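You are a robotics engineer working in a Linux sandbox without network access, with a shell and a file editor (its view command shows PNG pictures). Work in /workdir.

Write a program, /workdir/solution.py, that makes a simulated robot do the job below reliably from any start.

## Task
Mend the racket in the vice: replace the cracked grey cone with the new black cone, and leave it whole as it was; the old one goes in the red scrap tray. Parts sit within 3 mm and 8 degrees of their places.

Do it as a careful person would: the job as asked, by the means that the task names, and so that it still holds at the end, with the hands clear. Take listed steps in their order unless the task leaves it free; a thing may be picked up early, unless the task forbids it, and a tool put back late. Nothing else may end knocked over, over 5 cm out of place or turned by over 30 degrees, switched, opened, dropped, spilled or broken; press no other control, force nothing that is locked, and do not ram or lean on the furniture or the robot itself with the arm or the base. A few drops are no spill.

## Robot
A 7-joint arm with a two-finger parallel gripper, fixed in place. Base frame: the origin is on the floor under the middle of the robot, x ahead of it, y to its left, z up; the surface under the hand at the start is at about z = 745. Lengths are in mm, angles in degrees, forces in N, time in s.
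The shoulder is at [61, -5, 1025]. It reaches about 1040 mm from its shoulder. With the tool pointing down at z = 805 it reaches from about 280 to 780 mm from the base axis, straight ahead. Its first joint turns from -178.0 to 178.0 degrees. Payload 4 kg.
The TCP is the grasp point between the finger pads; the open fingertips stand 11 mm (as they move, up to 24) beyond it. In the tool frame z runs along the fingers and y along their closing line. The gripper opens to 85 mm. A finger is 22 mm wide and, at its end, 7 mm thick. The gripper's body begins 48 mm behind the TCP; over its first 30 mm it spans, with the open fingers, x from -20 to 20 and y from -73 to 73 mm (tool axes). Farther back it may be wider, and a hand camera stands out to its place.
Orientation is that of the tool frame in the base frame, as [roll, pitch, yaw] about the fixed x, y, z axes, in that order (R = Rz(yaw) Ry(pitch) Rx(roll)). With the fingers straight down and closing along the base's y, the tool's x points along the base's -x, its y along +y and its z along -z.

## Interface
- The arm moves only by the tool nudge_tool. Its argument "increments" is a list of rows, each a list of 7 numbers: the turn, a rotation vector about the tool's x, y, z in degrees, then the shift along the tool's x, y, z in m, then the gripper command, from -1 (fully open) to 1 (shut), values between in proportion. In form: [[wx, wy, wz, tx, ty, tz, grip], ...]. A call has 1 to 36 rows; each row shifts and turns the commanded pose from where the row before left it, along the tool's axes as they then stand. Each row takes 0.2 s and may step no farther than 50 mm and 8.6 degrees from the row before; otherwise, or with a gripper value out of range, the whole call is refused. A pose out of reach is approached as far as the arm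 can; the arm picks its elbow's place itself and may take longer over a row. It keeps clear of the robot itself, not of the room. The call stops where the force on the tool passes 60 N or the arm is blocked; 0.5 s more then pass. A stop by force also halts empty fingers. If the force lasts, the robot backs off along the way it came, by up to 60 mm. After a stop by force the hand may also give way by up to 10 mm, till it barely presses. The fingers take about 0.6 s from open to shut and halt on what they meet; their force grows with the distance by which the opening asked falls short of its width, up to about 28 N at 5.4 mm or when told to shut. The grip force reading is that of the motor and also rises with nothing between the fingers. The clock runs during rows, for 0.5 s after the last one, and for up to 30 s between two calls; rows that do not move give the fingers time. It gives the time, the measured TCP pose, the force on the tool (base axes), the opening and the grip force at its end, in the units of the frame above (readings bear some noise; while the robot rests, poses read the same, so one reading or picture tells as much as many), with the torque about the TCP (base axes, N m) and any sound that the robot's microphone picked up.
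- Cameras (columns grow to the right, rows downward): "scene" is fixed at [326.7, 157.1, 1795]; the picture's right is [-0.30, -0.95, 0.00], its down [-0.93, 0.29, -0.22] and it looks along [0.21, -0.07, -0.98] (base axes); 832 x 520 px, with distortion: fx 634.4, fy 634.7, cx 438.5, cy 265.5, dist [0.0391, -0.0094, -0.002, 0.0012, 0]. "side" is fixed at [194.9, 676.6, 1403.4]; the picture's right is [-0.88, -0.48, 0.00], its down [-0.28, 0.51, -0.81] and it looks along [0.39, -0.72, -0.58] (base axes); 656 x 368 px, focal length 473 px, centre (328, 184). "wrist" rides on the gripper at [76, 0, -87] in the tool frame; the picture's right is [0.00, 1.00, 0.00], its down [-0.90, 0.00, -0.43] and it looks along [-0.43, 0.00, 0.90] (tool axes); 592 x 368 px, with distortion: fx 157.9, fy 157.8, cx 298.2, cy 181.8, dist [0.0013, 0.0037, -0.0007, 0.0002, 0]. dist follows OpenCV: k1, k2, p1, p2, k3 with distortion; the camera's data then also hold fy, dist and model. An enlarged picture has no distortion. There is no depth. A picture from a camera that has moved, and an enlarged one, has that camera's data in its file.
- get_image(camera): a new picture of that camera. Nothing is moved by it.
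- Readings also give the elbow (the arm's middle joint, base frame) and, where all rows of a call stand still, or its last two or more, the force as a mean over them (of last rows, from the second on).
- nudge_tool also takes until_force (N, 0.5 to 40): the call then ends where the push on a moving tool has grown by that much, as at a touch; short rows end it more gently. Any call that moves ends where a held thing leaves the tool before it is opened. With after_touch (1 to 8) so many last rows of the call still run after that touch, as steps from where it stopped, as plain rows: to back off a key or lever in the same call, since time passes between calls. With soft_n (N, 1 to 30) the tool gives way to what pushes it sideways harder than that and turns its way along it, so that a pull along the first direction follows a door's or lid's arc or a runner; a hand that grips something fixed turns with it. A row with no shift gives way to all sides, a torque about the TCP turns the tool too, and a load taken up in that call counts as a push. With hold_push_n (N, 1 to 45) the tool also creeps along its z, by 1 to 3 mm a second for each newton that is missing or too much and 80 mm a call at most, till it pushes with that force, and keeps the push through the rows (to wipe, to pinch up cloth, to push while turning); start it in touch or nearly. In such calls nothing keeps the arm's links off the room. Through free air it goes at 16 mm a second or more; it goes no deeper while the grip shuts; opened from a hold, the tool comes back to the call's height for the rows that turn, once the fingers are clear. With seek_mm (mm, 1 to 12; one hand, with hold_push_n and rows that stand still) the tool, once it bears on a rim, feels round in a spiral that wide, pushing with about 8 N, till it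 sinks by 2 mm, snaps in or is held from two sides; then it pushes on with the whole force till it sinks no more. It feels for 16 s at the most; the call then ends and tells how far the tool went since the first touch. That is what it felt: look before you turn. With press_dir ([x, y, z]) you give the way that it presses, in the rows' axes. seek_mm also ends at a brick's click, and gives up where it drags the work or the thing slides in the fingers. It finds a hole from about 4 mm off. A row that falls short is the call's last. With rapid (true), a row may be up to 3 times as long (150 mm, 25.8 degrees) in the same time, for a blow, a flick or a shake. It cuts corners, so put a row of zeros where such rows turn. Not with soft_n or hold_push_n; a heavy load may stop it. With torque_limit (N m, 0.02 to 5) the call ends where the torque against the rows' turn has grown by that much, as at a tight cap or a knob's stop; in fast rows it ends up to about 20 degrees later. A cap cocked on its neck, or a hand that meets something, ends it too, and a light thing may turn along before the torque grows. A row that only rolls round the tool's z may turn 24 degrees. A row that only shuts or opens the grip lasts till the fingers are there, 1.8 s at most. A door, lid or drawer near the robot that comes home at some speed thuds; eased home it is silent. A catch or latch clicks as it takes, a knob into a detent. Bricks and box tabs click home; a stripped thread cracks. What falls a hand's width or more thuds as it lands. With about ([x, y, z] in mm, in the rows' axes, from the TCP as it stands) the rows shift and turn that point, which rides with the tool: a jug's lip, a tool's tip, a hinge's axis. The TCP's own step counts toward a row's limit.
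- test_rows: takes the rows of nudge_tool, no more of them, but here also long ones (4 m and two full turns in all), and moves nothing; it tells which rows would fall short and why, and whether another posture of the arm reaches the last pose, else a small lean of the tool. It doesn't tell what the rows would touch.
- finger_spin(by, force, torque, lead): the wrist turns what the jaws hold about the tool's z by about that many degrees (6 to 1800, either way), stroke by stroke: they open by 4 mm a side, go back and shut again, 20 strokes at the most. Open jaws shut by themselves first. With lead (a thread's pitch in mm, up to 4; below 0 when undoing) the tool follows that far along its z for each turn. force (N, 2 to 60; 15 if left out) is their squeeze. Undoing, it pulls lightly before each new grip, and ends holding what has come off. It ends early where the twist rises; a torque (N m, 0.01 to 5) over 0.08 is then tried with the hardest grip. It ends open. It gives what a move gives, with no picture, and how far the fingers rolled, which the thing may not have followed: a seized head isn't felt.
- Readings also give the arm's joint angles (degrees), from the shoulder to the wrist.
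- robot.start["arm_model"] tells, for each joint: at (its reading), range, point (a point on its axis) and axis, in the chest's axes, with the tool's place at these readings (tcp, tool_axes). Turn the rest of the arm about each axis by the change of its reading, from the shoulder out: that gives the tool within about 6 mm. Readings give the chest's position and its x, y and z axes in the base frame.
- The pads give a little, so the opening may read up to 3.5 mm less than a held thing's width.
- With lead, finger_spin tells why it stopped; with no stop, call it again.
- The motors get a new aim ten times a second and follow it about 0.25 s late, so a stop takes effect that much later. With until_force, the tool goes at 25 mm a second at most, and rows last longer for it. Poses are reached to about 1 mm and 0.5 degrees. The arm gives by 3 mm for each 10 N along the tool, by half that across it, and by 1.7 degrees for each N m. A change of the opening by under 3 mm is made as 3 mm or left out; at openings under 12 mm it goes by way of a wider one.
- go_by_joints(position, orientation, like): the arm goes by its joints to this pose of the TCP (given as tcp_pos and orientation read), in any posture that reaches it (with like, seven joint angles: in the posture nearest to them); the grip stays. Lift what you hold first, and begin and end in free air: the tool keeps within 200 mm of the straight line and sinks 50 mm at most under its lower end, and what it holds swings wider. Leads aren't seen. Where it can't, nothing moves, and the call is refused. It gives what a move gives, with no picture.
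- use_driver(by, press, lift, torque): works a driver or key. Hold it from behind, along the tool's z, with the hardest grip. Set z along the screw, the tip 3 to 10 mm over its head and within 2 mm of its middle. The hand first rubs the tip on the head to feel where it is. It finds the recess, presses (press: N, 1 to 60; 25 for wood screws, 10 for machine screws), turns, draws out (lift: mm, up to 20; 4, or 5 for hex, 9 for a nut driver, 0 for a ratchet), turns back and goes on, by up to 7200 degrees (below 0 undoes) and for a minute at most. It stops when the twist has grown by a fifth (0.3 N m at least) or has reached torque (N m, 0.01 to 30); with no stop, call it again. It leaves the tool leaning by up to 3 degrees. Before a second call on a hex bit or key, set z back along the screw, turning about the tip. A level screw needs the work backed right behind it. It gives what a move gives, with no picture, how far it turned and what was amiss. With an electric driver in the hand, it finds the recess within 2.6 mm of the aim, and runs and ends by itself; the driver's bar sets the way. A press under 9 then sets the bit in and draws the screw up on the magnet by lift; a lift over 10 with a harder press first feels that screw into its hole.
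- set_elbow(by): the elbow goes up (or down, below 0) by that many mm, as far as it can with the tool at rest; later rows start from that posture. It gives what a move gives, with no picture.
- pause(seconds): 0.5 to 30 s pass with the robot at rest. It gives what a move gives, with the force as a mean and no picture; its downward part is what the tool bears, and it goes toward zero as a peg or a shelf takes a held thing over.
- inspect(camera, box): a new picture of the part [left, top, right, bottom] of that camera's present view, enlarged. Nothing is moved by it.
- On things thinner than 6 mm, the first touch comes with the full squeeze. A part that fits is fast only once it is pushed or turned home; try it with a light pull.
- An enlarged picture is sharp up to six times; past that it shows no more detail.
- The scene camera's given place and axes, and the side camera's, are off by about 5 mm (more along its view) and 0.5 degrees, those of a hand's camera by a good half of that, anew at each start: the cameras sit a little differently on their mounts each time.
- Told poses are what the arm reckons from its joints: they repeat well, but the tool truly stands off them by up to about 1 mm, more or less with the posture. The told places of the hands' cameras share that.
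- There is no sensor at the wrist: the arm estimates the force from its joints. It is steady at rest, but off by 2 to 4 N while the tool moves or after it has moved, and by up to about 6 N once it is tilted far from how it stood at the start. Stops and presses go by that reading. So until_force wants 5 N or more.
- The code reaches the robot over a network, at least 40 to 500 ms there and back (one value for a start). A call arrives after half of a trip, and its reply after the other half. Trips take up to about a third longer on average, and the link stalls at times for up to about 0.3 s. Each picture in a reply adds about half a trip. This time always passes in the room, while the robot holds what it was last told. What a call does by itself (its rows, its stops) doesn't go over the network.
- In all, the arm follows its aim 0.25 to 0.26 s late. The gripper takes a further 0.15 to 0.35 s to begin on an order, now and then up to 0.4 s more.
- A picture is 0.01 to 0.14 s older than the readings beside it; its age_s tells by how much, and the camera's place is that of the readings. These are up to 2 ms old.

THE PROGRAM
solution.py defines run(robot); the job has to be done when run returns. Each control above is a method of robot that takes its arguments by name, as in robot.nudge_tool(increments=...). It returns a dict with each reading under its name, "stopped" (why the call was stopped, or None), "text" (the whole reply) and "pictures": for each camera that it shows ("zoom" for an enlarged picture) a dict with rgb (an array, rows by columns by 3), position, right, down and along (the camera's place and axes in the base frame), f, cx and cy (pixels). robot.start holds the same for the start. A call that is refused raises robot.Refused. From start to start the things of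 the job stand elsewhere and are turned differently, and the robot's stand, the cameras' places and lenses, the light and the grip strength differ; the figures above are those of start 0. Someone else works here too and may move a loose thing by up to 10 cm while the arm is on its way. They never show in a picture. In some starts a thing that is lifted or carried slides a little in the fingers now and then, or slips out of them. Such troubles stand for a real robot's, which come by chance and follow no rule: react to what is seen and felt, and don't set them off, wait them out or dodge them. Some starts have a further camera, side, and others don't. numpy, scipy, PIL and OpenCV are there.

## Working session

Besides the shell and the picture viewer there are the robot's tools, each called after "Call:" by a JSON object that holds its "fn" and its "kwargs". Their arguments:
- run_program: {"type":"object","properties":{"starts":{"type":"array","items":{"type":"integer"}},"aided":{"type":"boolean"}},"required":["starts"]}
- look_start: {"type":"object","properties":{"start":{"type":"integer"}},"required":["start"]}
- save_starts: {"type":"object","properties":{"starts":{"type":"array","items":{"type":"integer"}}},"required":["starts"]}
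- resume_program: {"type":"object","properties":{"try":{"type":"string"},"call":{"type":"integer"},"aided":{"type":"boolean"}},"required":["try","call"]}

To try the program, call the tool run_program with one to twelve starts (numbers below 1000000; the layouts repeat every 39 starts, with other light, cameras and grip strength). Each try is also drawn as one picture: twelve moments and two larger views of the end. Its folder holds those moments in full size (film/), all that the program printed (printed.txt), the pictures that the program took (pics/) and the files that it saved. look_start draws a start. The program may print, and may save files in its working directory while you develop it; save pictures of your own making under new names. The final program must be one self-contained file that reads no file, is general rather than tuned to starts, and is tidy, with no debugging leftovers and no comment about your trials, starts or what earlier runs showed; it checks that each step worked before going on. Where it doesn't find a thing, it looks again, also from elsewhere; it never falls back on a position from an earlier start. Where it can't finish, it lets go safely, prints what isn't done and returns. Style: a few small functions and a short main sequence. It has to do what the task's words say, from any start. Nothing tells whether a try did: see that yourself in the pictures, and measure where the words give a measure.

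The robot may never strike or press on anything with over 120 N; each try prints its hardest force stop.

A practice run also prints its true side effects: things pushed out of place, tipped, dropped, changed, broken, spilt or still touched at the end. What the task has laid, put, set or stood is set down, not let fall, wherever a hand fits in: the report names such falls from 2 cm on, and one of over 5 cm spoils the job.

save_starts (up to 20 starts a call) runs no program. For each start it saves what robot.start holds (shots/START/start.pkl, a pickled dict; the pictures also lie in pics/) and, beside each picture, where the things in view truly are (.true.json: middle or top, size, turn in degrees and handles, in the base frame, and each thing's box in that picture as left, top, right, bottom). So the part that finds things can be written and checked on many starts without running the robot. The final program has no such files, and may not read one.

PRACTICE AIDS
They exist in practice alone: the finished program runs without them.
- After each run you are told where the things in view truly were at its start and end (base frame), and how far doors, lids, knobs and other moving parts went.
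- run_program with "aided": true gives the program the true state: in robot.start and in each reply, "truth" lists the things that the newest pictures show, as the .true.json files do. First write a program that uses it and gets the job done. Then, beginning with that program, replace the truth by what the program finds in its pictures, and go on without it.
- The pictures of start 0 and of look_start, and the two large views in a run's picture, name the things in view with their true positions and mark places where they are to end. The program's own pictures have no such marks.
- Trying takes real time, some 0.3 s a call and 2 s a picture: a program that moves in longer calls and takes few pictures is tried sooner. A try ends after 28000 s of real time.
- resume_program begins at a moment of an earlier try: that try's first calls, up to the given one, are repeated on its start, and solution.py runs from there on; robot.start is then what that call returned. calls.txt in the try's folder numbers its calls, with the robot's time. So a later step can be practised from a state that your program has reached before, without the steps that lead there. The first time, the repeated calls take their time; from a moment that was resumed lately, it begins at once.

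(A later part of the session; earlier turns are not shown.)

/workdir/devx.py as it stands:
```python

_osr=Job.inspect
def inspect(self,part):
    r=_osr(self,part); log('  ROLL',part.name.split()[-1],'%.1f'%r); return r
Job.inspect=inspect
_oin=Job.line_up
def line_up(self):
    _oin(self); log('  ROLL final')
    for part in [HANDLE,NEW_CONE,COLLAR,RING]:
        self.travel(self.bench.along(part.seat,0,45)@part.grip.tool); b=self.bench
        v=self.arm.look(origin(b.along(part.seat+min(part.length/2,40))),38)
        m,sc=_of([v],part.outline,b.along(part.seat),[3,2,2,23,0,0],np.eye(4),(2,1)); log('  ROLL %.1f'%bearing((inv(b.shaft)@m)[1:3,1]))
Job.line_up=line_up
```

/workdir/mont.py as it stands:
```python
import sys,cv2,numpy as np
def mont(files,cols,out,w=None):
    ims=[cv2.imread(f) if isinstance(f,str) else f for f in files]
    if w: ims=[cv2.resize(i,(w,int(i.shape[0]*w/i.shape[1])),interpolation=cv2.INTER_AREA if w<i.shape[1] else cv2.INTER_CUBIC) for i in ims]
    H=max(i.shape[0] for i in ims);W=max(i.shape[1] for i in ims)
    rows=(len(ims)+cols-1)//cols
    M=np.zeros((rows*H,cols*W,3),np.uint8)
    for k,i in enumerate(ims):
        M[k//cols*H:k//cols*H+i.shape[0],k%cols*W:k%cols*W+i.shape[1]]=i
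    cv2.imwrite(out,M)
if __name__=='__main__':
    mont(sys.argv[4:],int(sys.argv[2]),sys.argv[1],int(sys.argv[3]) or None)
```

```bash
cd /workdir; for d in runs/015_*; do echo $d $(grep -h "ROLL" $d/log.txt | sed 's/ROLL//; s/handle/| handle/'); done; grep -h -A70 "== line_up" runs/015_start51/log.txt | grep -v look | cut -c1-170; python3 mont.py v/m.png 3 480 $(ls runs/015_start51/*inspect.png | head -5)  $(ls runs/015_start55/*inspect.png | head -5 | tail -4)
```

```text
runs/015_start51 cap -0.0 cap -0.1 cap -0.1 cap -0.1 cap -0.1
runs/015_start55 cap -0.2 | handle -8.1 cone -7.3 collar -13.0 ring -9.1 | handle -10.7 cone 3.6 collar -7.8 ring -8.6 | handle -3.2 cone 3.3 collar -4.2 ring -3.9 final -3.6 3.2 -3.2 -8.0
runs/015_start57 cap 0.1 | handle -7.3 cone 3.2 collar -10.0 ring -9.1 | handle -7.7 cone 3.2 collar 9.2 ring -6.9 cap 0.1 | handle -9.8 cone 3.1 collar -5.7 ring -8.0 cap 0.9 | handle -8.5 cone 3.0 collar -8.2 ring -7.3 cap 0.8 | handle -11.8 cone 3.1 collar -5.7 ring -8.3 cap 0.6 | handle -9.1 cone 3.2 collar -11.9 ring -9.0 | handle -7.3 cone 3.2 collar -7.2 ring -9.3
runs/015_start60 cap -0.2 | handle -0.3 cone 6.2 collar 11.1 ring -11.9 | handle -3.0 cone -2.5 collar 7.1 ring -5.8 | handle -2.8 cone -4.2 collar 1.5 ring -11.4 | handle -0.1 cone -4.6 collar 6.8 ring -4.4 | handle -1.9 cone -8.3 collar 0.4 ring -4.0 | handle -1.9 cone 3.9 collar 6.8 ring -5.7 | handle -5.0 cone 3.4 collar -8.3 ring -2.6 | handle -1.8 cone 3.6 collar -9.2 ring -3.9 | handle -2.0 cone 3.1 collar -0.7 ring -4.1 final -6.9 3.6 -0.5 -4.2
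== line_up cpu 12
  jaws 0 -> 0.0 gf=24.2 F=[-0.8, -0.6, -0.5]
  mv travel<inspect<inspect       t=305 c=[595.5 223.  874.1 -88.9  31.    0.6] e=[-0.2 -1.2  0.2] F=[-0.4, 0.2, -0.8] op=0.0 j6,7=[56.8, -70.3]  
  fit inspect<inspect<line_up      [595.4 210.5 804.3] h=90.0 p=0.0 score=0.34 d=[-0.5  0.3  1.2]
  ROLL cap -0.0
  mv travel<inspect<inspect       t=307 c=[595.1 190.9 870.9 -89.3  31.2   0.1] e=[-0.6 -0.8 -0.5] F=[-1.0, 0.5, -2.1] op=0.0 j6,7=[58.4, -67.4]  
  fit inspect<inspect<line_up      [595.5  77.5 804.8] h=90.0 p=0.0 score=0.44 d=[7.  0.2 1.7]
PRINT line_up: the handle is not seen in its place
  jaws 16 -> 15.9 gf=0.1 F=[-0.8, 1.2, -1.9]
  mv release<let_go<_persist      t=310 c=[594.7 190.8 916.3 -89.2  31.1   0.2] e=[-0.9 -0.8 -0. ] F=[-1.7, 0.8, -2.0] op=15.9 j6,7=[63.4, -71.4]  
  jaws 0 -> 0.0 gf=23.8 F=[-2.0, 0.8, -1.9]
  mv travel<inspect<inspect       t=313 c=[596.  223.9 873.9 -89.3  30.7   0.2] e=[ 0.3 -0.3  0. ] F=[-0.9, -0.3, 0.2] op=0.0 j6,7=[57.2, -71.3]  
  fit inspect<inspect<line_up      [595.5 210.5 804.5] h=90.0 p=0.0 score=0.34 d=[-0.5  0.2  1.4]
  ROLL cap -0.1
  mv travel<inspect<inspect       t=314 c=[596.  190.9 871.5 -89.3  30.7   0.2] e=[ 0.3 -0.8  0.1] F=[-0.5, 1.3, -0.9] op=0.0 j6,7=[58.3, -68.0]  
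  fit inspect<inspect<line_up      [595.2  77.5 804.8] h=90.0 p=0.0 score=0.43 d=[7.  0.4 1.7]
PRINT line_up: the handle is not seen in its place
  jaws 16 -> 15.9 gf=0.0 F=[-0.8, 1.3, -0.6]
  mv release<let_go<_persist      t=318 c=[595.1 191.1 916.  -89.4  30.6   0.1] e=[-0.7 -0.5 -0.4] F=[-0.7, -0.2, -0.9] op=15.9 j6,7=[63.4, -72.1]  
  jaws 0 -> 0.0 gf=23.9 F=[-0.6, -0.2, -0.9]
  mv travel<inspect<inspect       t=320 c=[595.9 223.8 873.3 -89.9  30.7  -0. ] e=[ 0.2 -0.4 -0.6] F=[-1.1, 0.0, 0.1] op=0.0 j6,7=[56.9, -71.6]  
  fit inspect<inspect<line_up      [595.4 210.4 804.3] h=90.0 p=0.0 score=0.35 d=[-0.6  0.3  1.3]
  ROLL cap -0.1
  mv travel<inspect<inspect       t=322 c=[595.8 191.2 871.2 -90.   30.2   0. ] e=[ 0.1 -0.5 -0.2] F=[-0.5, 0.9, -0.8] op=0.0 j6,7=[58.0, -69.0]  
  fit inspect<inspect<line_up      [595.5  77.5 804.6] h=90.0 p=0.0 score=0.45 d=[7.  0.1 1.5]
PRINT line_up: the handle is not seen in its place
  jaws 16 -> 15.9 gf=0.1 F=[-0.6, 0.8, -0.8]
  mv release<let_go<_persist      t=325 c=[595.3 191.5 916.4 -90.   30.    0.1] e=[-0.4 -0.2  0. ] F=[-0.8, -0.2, -2.5] op=15.9 j6,7=[63.0, -73.1]  
  jaws 0 -> 0.0 gf=24.0 F=[-0.7, 0.0, -2.7]
  mv travel<inspect<inspect       t=328 c=[595.7 223.8 873.9 -90.   30.1  -0. ] e=[-0.  -0.4  0. ] F=[-1.6, -0.3, 0.2] op=0.0 j6,7=[56.8, -72.4]  
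  fit inspect<inspect<line_up      [595.7 210.2 804.5] h=90.0 p=0.0 score=0.35 d=[-0.8  0.   1.5]
  ROLL cap -0.1
  mv travel<inspect<inspect       t=329 c=[595.2 191.5 870.9 -90.   30.2  -0. ] e=[-0.5 -0.2 -0.5] F=[-1.0, 1.4, -0.6] op=0.0 j6,7=[57.8, -69.0]  
  fit inspect<inspect<line_up      [595.5  77.5 804.4] h=90.0 p=0.0 score=0.44 d=[7.  0.1 1.4]
PRINT line_up: the handle is not seen in its place
  jaws 16 -> 15.9 gf=0.0 F=[-1.1, 1.2, -0.4]
  mv release<let_go<_persist      t=332 c=[595.5 191.2 916.1 -89.9  30.    0.1] e=[-0.1 -0.5 -0.2] F=[-1.4, 0.8, -1.4] op=15.9 j6,7=[63.0, -73.1]  
  jaws 0 -> 0.0 gf=24.2 F=[-1.5, 0.8, -1.4]
  mv travel<inspect<inspect       t=335 c=[595.5 224.  873.1 -90.   30.1   0. ] e=[-0.2 -0.2 -0.8] F=[-0.8, 0.1, -0.3] op=0.0 j6,7=[56.7, -72.4]  
  fit inspect<inspect<line_up      [595.5 210.2 804.3] h=90.0 p=0.0 score=0.32 d=[-0.8  0.2  1.2]
  ROLL cap -0.1
  mv travel<inspect<inspect       t=337 c=[595.7 191.6 871.1 -89.9  30.2   0.1] e=[-0.  -0.1 -0.3] F=[-0.9, 1.4, 0.4] op=0.0 j6,7=[57.7, -69.1]  
  fit inspect<inspect<line_up      [595.4  77.5 804.6] h=90.0 p=0.0 score=0.43 d=[7.  0.2 1.6]
PRINT line_up: the handle is not seen in its place
  jaws 16 -> 15.9 gf=0.0 F=[-1.1, 1.3, 0.6]
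  mv release<let_go<_persist      t=340 c=[595.5 191.5 915.7 -89.9  30.    0.1] e=[-0.2 -0.2 -0.6] F=[-0.9, 0.2, -0.9] op=15.9 j6,7=[62.8, -73.1]  
PRINT Stopped: the handle is not seen in its place. Not done: line_up
exits [[0.2, 1.4], [0.4, 1.3], [0.2, 1.3], [0.1, 0.8], [-0.1, 0.8]] cpu 13
```

View /workdir/v/m.png

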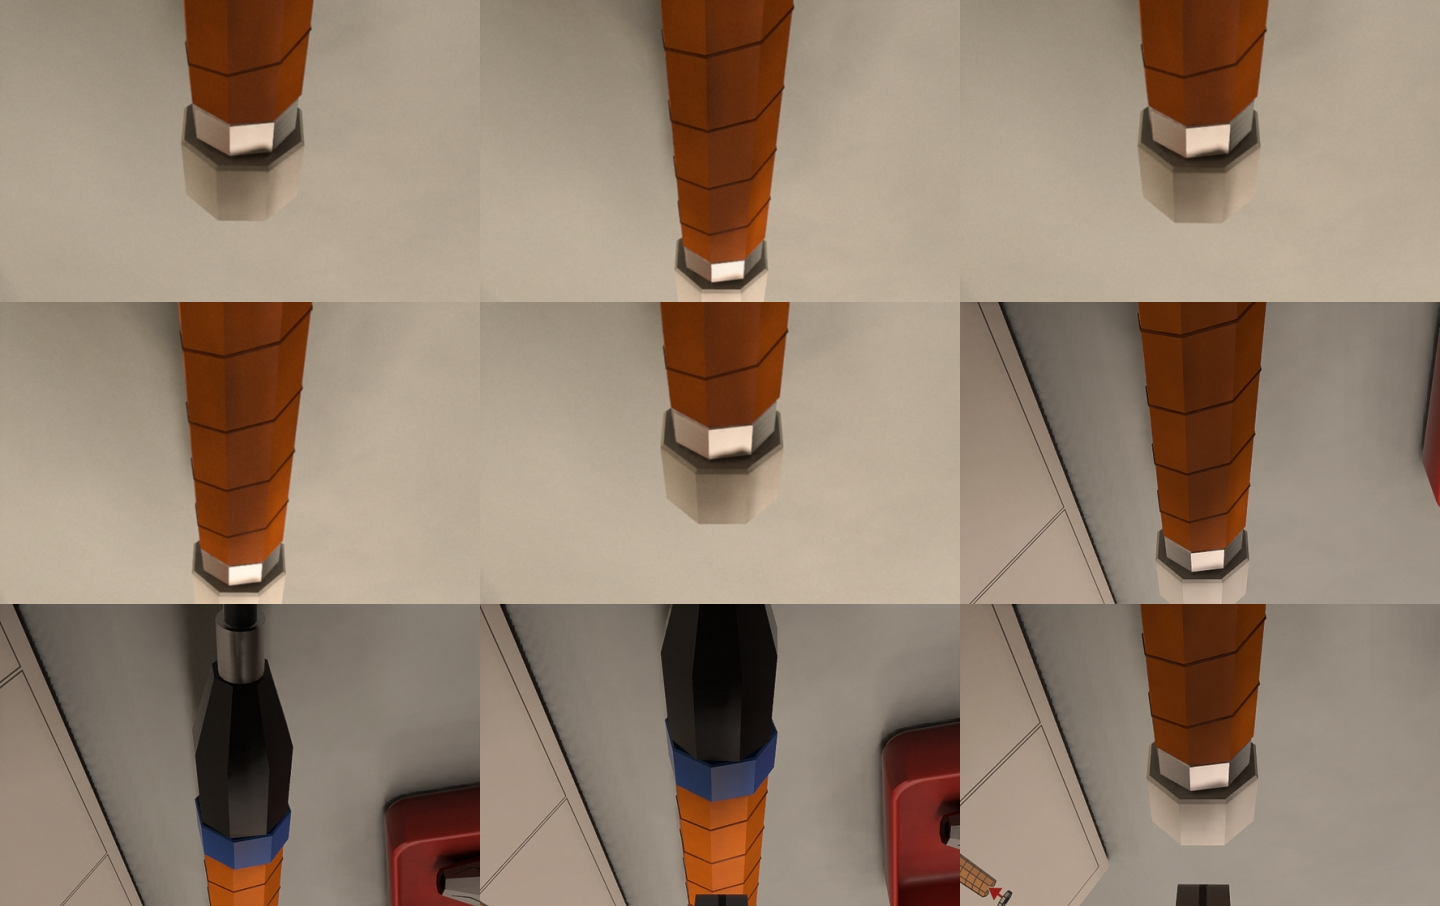

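```bash
cd /workdir; ls; wc -l core.py dev.py devx.py; sed -n 1,330p core.py
```

```text
ba.pkl
ba.py
ba2.py
core.py
core_v1.py
dev.py
devx.py
lib0.py
lib1.py
log.txt
main1.py
mont.py
o0.txt
o1.txt
off1.py
off2.py
off3.py
off4.py
off5.py
pics
plan1.py
runs
shots
solution.py
start0
stat1.py
t1.py
t2.py
t3.py
t4.py
t5.py
t6.py
t7.py
t8.py
tab.py
v
vis.py
  943 core.py
   72 dev.py
   13 devx.py
 1028 total
"""Mend the racket: strip the grip off its shaft, scrap the cracked cone, rebuild with the new one.

Poses are 4 x 4 matrices, lengths are in mm. A part's frame lies in the middle of its front face
(the one toward the racket's head), with x along its bore and z through a flat. The shaft's frame
is that of a seated cone. Things are found by fitting their edges to the hand camera's pictures.
"""
from collections import namedtuple
from itertools import product

import cv2
import numpy as np
from numpy.linalg import inv, norm
from scipy.optimize import differential_evolution
from scipy.spatial.transform import Rotation

TABLE = 745.0
SHAFT_HEIGHT = 59.5
TIP = 213.5
SHOULDER = np.array([61.0, -5.0, 1025.0])
UPPER_ARM, FOREARM, HAND_LENGTH = 421.0, 314.0, 309.5
TRAY_LENGTH, TRAY_WIDTH, TRAY_RIM, TRAY_FLOOR = 120.0, 95.0, 28.0, 4.0
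LOOKOUTS = [(540, 100, 180), (520, -130, 180), (500, 300, 180), (460, -50, 90), (460, 250, 270)]
SPREAD = 16.0
STANDOFF = 12.0
GOOD_FIT = 0.2
TRIES = 5


class Mishap(Exception):
    """A step did not work."""


# ---------------------------------------------------------------- geometry

def shift(x=0.0, y=0.0, z=0.0):
    pose = np.eye(4)
    pose[:3, 3] = x, y, z
    return pose


def turn(order, *degrees):
    pose = np.eye(4)
    pose[:3, :3] = Rotation.from_euler(order, [degrees], degrees=True).as_matrix()[0]
    return pose


def apply(pose, points):
    return points @ np.swapaxes(pose[..., :3, :3], -1, -2) + pose[..., None, :3, 3]


def origin(pose):
    return pose[:3, 3]


def bearing(vector):
    return np.degrees(np.arctan2(vector[1], vector[0]))


def pointing_down(place, heading, tilt=15):
    """Tool pose whose camera looks toward heading, the fingers leaning that way by tilt."""
    return shift(*place) @ turn('ZY', heading, 180 - tilt)


def coordinates(tool):
    """Place, yaw, pitch and roll of the tool, with the yaw that the wrist can take."""
    yaw, pitch, roll = Rotation.from_matrix((tool @ turn('X', 180))[:3, :3]).as_euler('ZYX', degrees=True)
    arm = bearing(origin(tool) - SHOULDER)
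    return np.r_[origin(tool), arm + (yaw - arm + 180) % 360 - 180, pitch, roll]


def tool_at(x, y, z, yaw, pitch, roll):
    return shift(x, y, z) @ turn('ZYX', yaw, pitch, roll + 180)


def apart(one, other):
    """Distance of two tool poses, a degree counting as a millimetre."""
    return norm(coordinates(one) - coordinates(other))


def between(start, goal, step):
    a, b = coordinates(start), coordinates(goal)
    count = int(max(norm((b - a)[:3]) / step, norm((b - a)[3:]) / 7)) + 1
    return [tool_at(*values) for values in np.linspace(a, b, count + 1)]


def inward(place):
    """The level direction from a place toward the robot."""
    return (SHOULDER - place) * (1, 1, 0) / norm((SHOULDER - place)[:2])


def routes(start, goal):
    """Waypoints that lead up from start and across to over goal; the low and straight routes first."""
    for height in min(start[2, 3], goal[2, 3]) + np.arange(0, 300, 15):
        up, over = (shift(z=max(height - end[2, 3], 0)) @ end for end in (start, goal))
        yield [up, over]
        halfway = tool_at(*(coordinates(up) + coordinates(over)) / 2)
        yield [up, shift(*100 * inward(origin(halfway))) @ halfway, over]


def reachable(tool):
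    """Whether elbow and wrist stay within their ranges at this pose."""
    wrist = origin(tool) - HAND_LENGTH * tool[:3, 2] - SHOULDER
    span = norm(wrist)
    if tool[2, 2] > -0.65 or not 300 < span < UPPER_ARM + FOREARM - 8:
        return False
    bend = np.arccos((span ** 2 + FOREARM ** 2 - UPPER_ARM ** 2) / (2 * span * FOREARM))
    forearm = turn('ZY', bearing(wrist), np.degrees(bend - np.arcsin(wrist[2] / span)))[:3, 0]
    twist = coordinates(tool)[3] - bearing(origin(tool) - SHOULDER)
    return forearm @ tool[:3, 2] > np.cos(np.radians(110)) and abs(twist) < 160


def box_points(box, gap=6.0):
    """Points on the faces of a box that is given as its x, y and z ranges."""
    ticks = [np.linspace(low, high, int(abs(high - low) / gap) + 2) for low, high in box]
    points = np.stack(np.meshgrid(*ticks), axis=-1).reshape(-1, 3)
    return points[(points[..., None] == np.array(box)).any(axis=(1, 2))]


# ---------------------------------------------------------------- shapes

def outline(edges, gap=2.0):
    """Points along edges (start, end, normals of the two faces), with directions and normals."""
    rows = []
    for start, end, *normals in edges:
        way = np.subtract(end, start)
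        count = max(1, round(norm(way) / gap))
        rows += [[start + way * (k + 0.5) / count, way / norm(way), *normals] for k in range(count)]
    return np.array(rows, np.float32).transpose(1, 0, 2)


def octagon_edges(profile, bores):
    """Edges of an eight-sided part; profile lists (x, width across flats), bores the open ends."""
    def corner(i, k):
        angle, radius = (k + 0.5) * np.pi / 4, profile[i][1] / 2 / np.cos(np.pi / 8)
        return profile[i][0], radius * np.cos(angle), radius * np.sin(angle)

    def facet(i, k):
        if not 0 <= i < len(profile) - 1:
            return np.sign(i), 0, 0
        run, rise = np.subtract(profile[i + 1], profile[i]) * (1, 0.5)
        return -rise, run * np.cos(k * np.pi / 4), run * np.sin(k * np.pi / 4)

    edges = []
    for i, k in product(range(len(profile)), range(8)):
        edges.append((corner(i, k - 1), corner(i, k), facet(i - 1, k), facet(i, k)))
        if i + 1 < len(profile) and profile[i + 1][0] - profile[i][0] > 3:
            edges.append((corner(i, k), corner(i + 1, k), facet(i, k), facet(i, k + 1)))
    for x in bores:
        rim = [(x, 5 * np.cos(a), 5 * np.sin(a)) for a in np.linspace(0, 2 * np.pi, 17)]
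        face = (1 if x else -1, 0, 0)
        edges += [(a, b, face, face) for a, b in zip(rim, rim[1:])]
    return edges


def tray_outline():
    up, edges = (0, 0, 1), []
    for inset in (0, 3):
        x, y = TRAY_LENGTH / 2 - inset, TRAY_WIDTH / 2 - inset
        for s in (-1, 1):
            edges += [((8 - x, s * y, TRAY_RIM), (x - 8, s * y, TRAY_RIM), up, up),
                      ((s * x, 8 - y, TRAY_RIM), (s * x, y - 8, TRAY_RIM), up, up)]
    return outline(edges, 3.0)


def finger_outline():
    """Edges of the fully open finger pads, in the tool's frame."""
    pad = [((9.6, 43.4, 9.5), (9.6, 49.3, 9.5)), ((7.6, 41.9, 9.5), (-6.6, 41.9, 9.5)),
           ((-9.6, 41.9, 6.5), (-9.6, 41.9, -26.3)), ((9.6, 50, 8.5), (9.6, 50, 2.5)),
           ((-9.6, 42.2, -27.3), (-9.6, 43.9, -27.3))]
    back = (0, 0, -1)
    return outline([(np.multiply(a, (1, s, 1)), np.multiply(b, (1, s, 1)), back, back)
                    for a, b in pad for s in (-1, 1)], 1.0)


def finger_reach(opening):
    """How far the fingertips stand beyond the TCP."""
    return np.sqrt(57.5 ** 2 - (opening / 2 - 5.5) ** 2) - 33.5


def hand_points(opening):
    """Points on the fingers, the gripper's body and its camera, in the tool's frame."""
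    tip, inner = finger_reach(opening), opening / 2
    points = [box_points(box, 12) for box in ([(-20, 20), (-73, 73), (-78, -48)],
                                              [(-68, 100), (-22, 22), (-130, -80)],
                                              [(-40, 40), (-45, 45), (-150, -78)])]
    for box in ([(-11, 11), (inner, inner + 8.5), (tip - 38, tip)],
                [(-15, 15), (inner, inner + 34), (-48, tip - 38)]):
        points += [box_points(box), box_points(box) * (1, -1, 1)]
    return np.vstack(points)


Grip = namedtuple('Grip', 'tool width')


class Part:
    """A part of the racket's grip: its shape, its seat on the shaft and the ways to hold it."""

    def __init__(self, name, profile, seat, hold, blind=False):
        self.name, self.profile, self.seat = name, profile, seat
        self.length, self.width = profile[-1][0], max(width for _, width in profile)
        half, middle = self.width / 2, self.length / 2
        self.box = [(0, self.length), (-half, half), (-half, half)]
        self.middle = shift(middle)
        self.outline = outline(octagon_edges(profile, [0] if blind else [0, self.length]))
        self.lying = shift(-middle, 0, half)
        self.rests = [turn('Z', heading) @ self.lying for heading in range(0, 360, 10)]
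        self.grip, self.upright_grip = self.pinch(hold, 0, 15), self.pinch(hold, 0, 0)
        self.grips = [self.pinch(hold, heading, tilt) for tilt in (15, 0, -15) for heading in (0, 180)]
        if self.length < 60:
            self.rests += [turn('ZY', heading, 90) @ shift(-self.length) for heading in range(0, 45, 15)]
            self.rests += [turn('ZY', heading, -90) for heading in range(0, 45, 15)]
            self.grips += [self.pinch(middle, heading, tilt) for tilt in (0, 15, -15) for heading in (90, -90)]
            self.grips += [self.pinch(self.length - 9.1, 0, 45), self.pinch(self.length - 9.1, 180, -45),
                           self.pinch(9.1, 180, 45), self.pinch(9.1, 0, -45)]

    def pinch(self, x, heading, tilt):
        """Grip with the fingertips at x, as deep as they go without touching the table."""
        width = self.length if heading % 180 else self.width
        depth = self.width / 2 - 1.3 - 11 * abs(np.sin(np.radians(tilt)))
        return Grip(pointing_down((x, 0, -depth), heading, tilt) @ shift(z=-finger_reach(width)), width)


CONE_PROFILE = [(0, 12.8), (20.2, 25), (45, 25)]
OLD_CONE = Part('cracked cone', CONE_PROFILE, seat=0, hold=36)
NEW_CONE = Part('new cone', CONE_PROFILE, seat=0, hold=36)
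COLLAR = Part('collar', [(0, 26), (0.5, 27), (13.5, 27), (14, 26)], seat=45, hold=15.5)
HANDLE = Part('handle', [(0, 23.4), (0.8, 25), (129.3, 25), (130, 23.6)], seat=59, hold=45)
RING = Part('balance ring', [(0, 23), (0.5, 24), (9.5, 24), (10, 23)], seat=189.3, hold=16.5)
CAP = Part('butt cap', [(0, 28.2), (0.9, 30), (20.2, 30), (22, 26.4)], seat=199.5, hold=15, blind=True)
GRIP_PARTS = [COLLAR, HANDLE, RING, CAP]

# Shaft, ferrule, vice and racket head as boxes in the shaft's frame.
FIXTURE = [[(-70, TIP), (-4, 4), (-4, 4)], [(-12, 0), (-6, 6), (-6, 6)],
           [(-510, -48), (-52, 52), (-60, -43)], [(-510, -68), (-36, 36), (-60, 14)],
           [(-485, -195), (-102, 102), (-9, 9)]]


def racket_outline():
    """The outer edges of the assembled grip, in the shaft's frame."""
    pieces = []
    for part in [OLD_CONE] + GRIP_PARTS:
        edges = part.outline[:, norm(part.outline[0, :, 1:], axis=1) > 5.5]
        edges[0, :, 0] += part.seat
        pieces.append(edges[:, ::2] if part is HANDLE else edges)
    return np.concatenate(pieces, axis=1)


RACKET_OUTLINE, TRAY_OUTLINE, FINGER_OUTLINE = racket_outline(), tray_outline(), finger_outline()
TRAY_RESTS = [turn('Z', heading) for heading in range(0, 180, 5)]
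TRAY_WALLS = [[(s * 57 - 3, s * 57 + 3), (-47.5, 47.5), (0, TRAY_RIM)] for s in (-1, 1)]
TRAY_WALLS += [[(-60, 60), (s * 44.5 - 3, s * 44.5 + 3), (0, TRAY_RIM)] for s in (-1, 1)]


# ---------------------------------------------------------------- seeing

class View:
    """A picture with its camera and its field of edges. Pixels are complex numbers."""

    def __init__(self, picture, eye_error=np.zeros(3)):
        self.pose = shift(*picture['position'])
        self.pose[:3, :3] = np.c_[picture['right'], picture['down'], picture['along']]
        self.pose = self.pose @ shift(*eye_error)
        self.focal, self.centre = float(picture['f']), complex(picture['cx'], picture['cy'])
        self.rgb = cv2.GaussianBlur(picture['rgb'].astype(np.float32), (0, 0), 1.0)
        # Squaring doubles an edge's angle, so that it does not matter which side is the brighter.
        field = -((cv2.Sobel(self.rgb, -1, 1, 0) + 1j * cv2.Sobel(self.rgb, -1, 0, 1)) ** 2).sum(axis=2)
        power = np.abs(field) + 1e-6
        # Only the crests of narrow edges count: shadows make wide ones.
        crest = (power / cv2.dilate(power, np.ones((5, 5)))) ** 2
        narrow = cv2.morphologyEx(power, cv2.MORPH_TOPHAT, np.ones((7, 7))) / power
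        field *= crest * narrow ** 2 / (power + 12 * np.median(power))
        self.field = np.dstack([field.real, field.imag]).astype(np.float32)
        self.open = np.ones(power.shape, np.uint8)

    def hide(self, things):
        """Leave out of account what these boxes cover."""
        for pose, box in things:
            pixels = self.project(box_points(np.add(box, (-2, 2)), 500), pose)
            cv2.fillConvexPoly(self.open, cv2.convexHull(np.int32(np.c_[pixels.real, pixels.imag])), 0)
        return self

    def project(self, points, poses=np.eye(4)):
        seen = apply(np.float32(inv(self.pose) @ poses), np.float32(points))
        return self.centre + (seen[..., 0] + 1j * seen[..., 1]) * (self.focal / np.maximum(seen[..., 2], 1))

    def edges(self, blurs):
        blurred = [cv2.GaussianBlur(self.field, (0, 0), b) * np.hypot(1, 1.15 * b) for b in blurs]
        return np.mean(blurred, axis=0, dtype=np.float32) * self.open[..., None]

    def matches(self, edges, model, poses):
        """For each pose and each point of the model: its match with an edge, its weight and its doubled angle."""
        points, ways, *normals = model
        pixels = self.project(points, poses)
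        way = self.project(points + ways, poses) - pixels + 1e-4
        angle = way / way.conj()
        found = sample(edges, pixels).view(np.complex64)[..., 0]
        eye = np.float32(inv(poses) @ self.pose)[:, :3, 3]
        facing = np.any([eye @ normal.T > (points * normal).sum(axis=1) for normal in normals], axis=0)
        weight = facing / facing.sum(axis=1, keepdims=True)
        shown = np.maximum((weight * (found != 0)).sum(axis=1, keepdims=True), 0.6)
        return (found * angle.conj()).real * weight / shown, weight, angle

    def agreement(self, edges, model, poses):
        """For each pose, how well the model's visible edges lie on the picture's."""
        return self.matches(edges, model, poses)[0].sum(axis=1)

    def score(self, model, pose):
        """The agreement of one pose, cut down where all edges that match run the same way."""
        match, weight, angle = self.matches(self.edges([1]), model, pose[None])
        crosswise = (match.sum() - abs((match * angle).sum())) / (1 - abs((weight * angle).sum()))
        return min(match.sum(), 1.5 * crosswise)

    def colours(self):
        """Masks of what is orange, blue and red, judged against the table's colour."""
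        tint = self.rgb / np.median(self.rgb[:len(self.rgb) // 2], axis=(0, 1))
        r, g, b = np.moveaxis(tint / (tint.sum(axis=2, keepdims=True) + 0.2), 2, 0)
        masks = dict(orange=(r - b > 0.24) & (g - b > 0.08), blue=b - r > 0.13,
                     red=(r - g > 0.14) & (g - b < 0.05))
        return {name: mask.astype(np.float32) for name, mask in masks.items()}

    def blobs(self, mask, height):
        """Places at that height of the mask's patches within the arm's reach, with their areas."""
        _, _, stats, pixels = cv2.connectedComponentsWithStats(mask.astype(np.uint8))
        found = []
        for (u, v), count in zip(pixels[1:], stats[1:, cv2.CC_STAT_AREA]):
            ray = self.pose[:3, :3] @ [u - self.centre.real, v - self.centre.imag, self.focal]
            scale = (height - self.pose[2, 3]) / min(ray[2], -1)
            place = origin(self.pose) + ray * scale
            if place[0] > 150 and norm(place - SHOULDER) < 1000:
                found.append((place, count * scale ** 2 * self.focal / abs(ray[2])))
```

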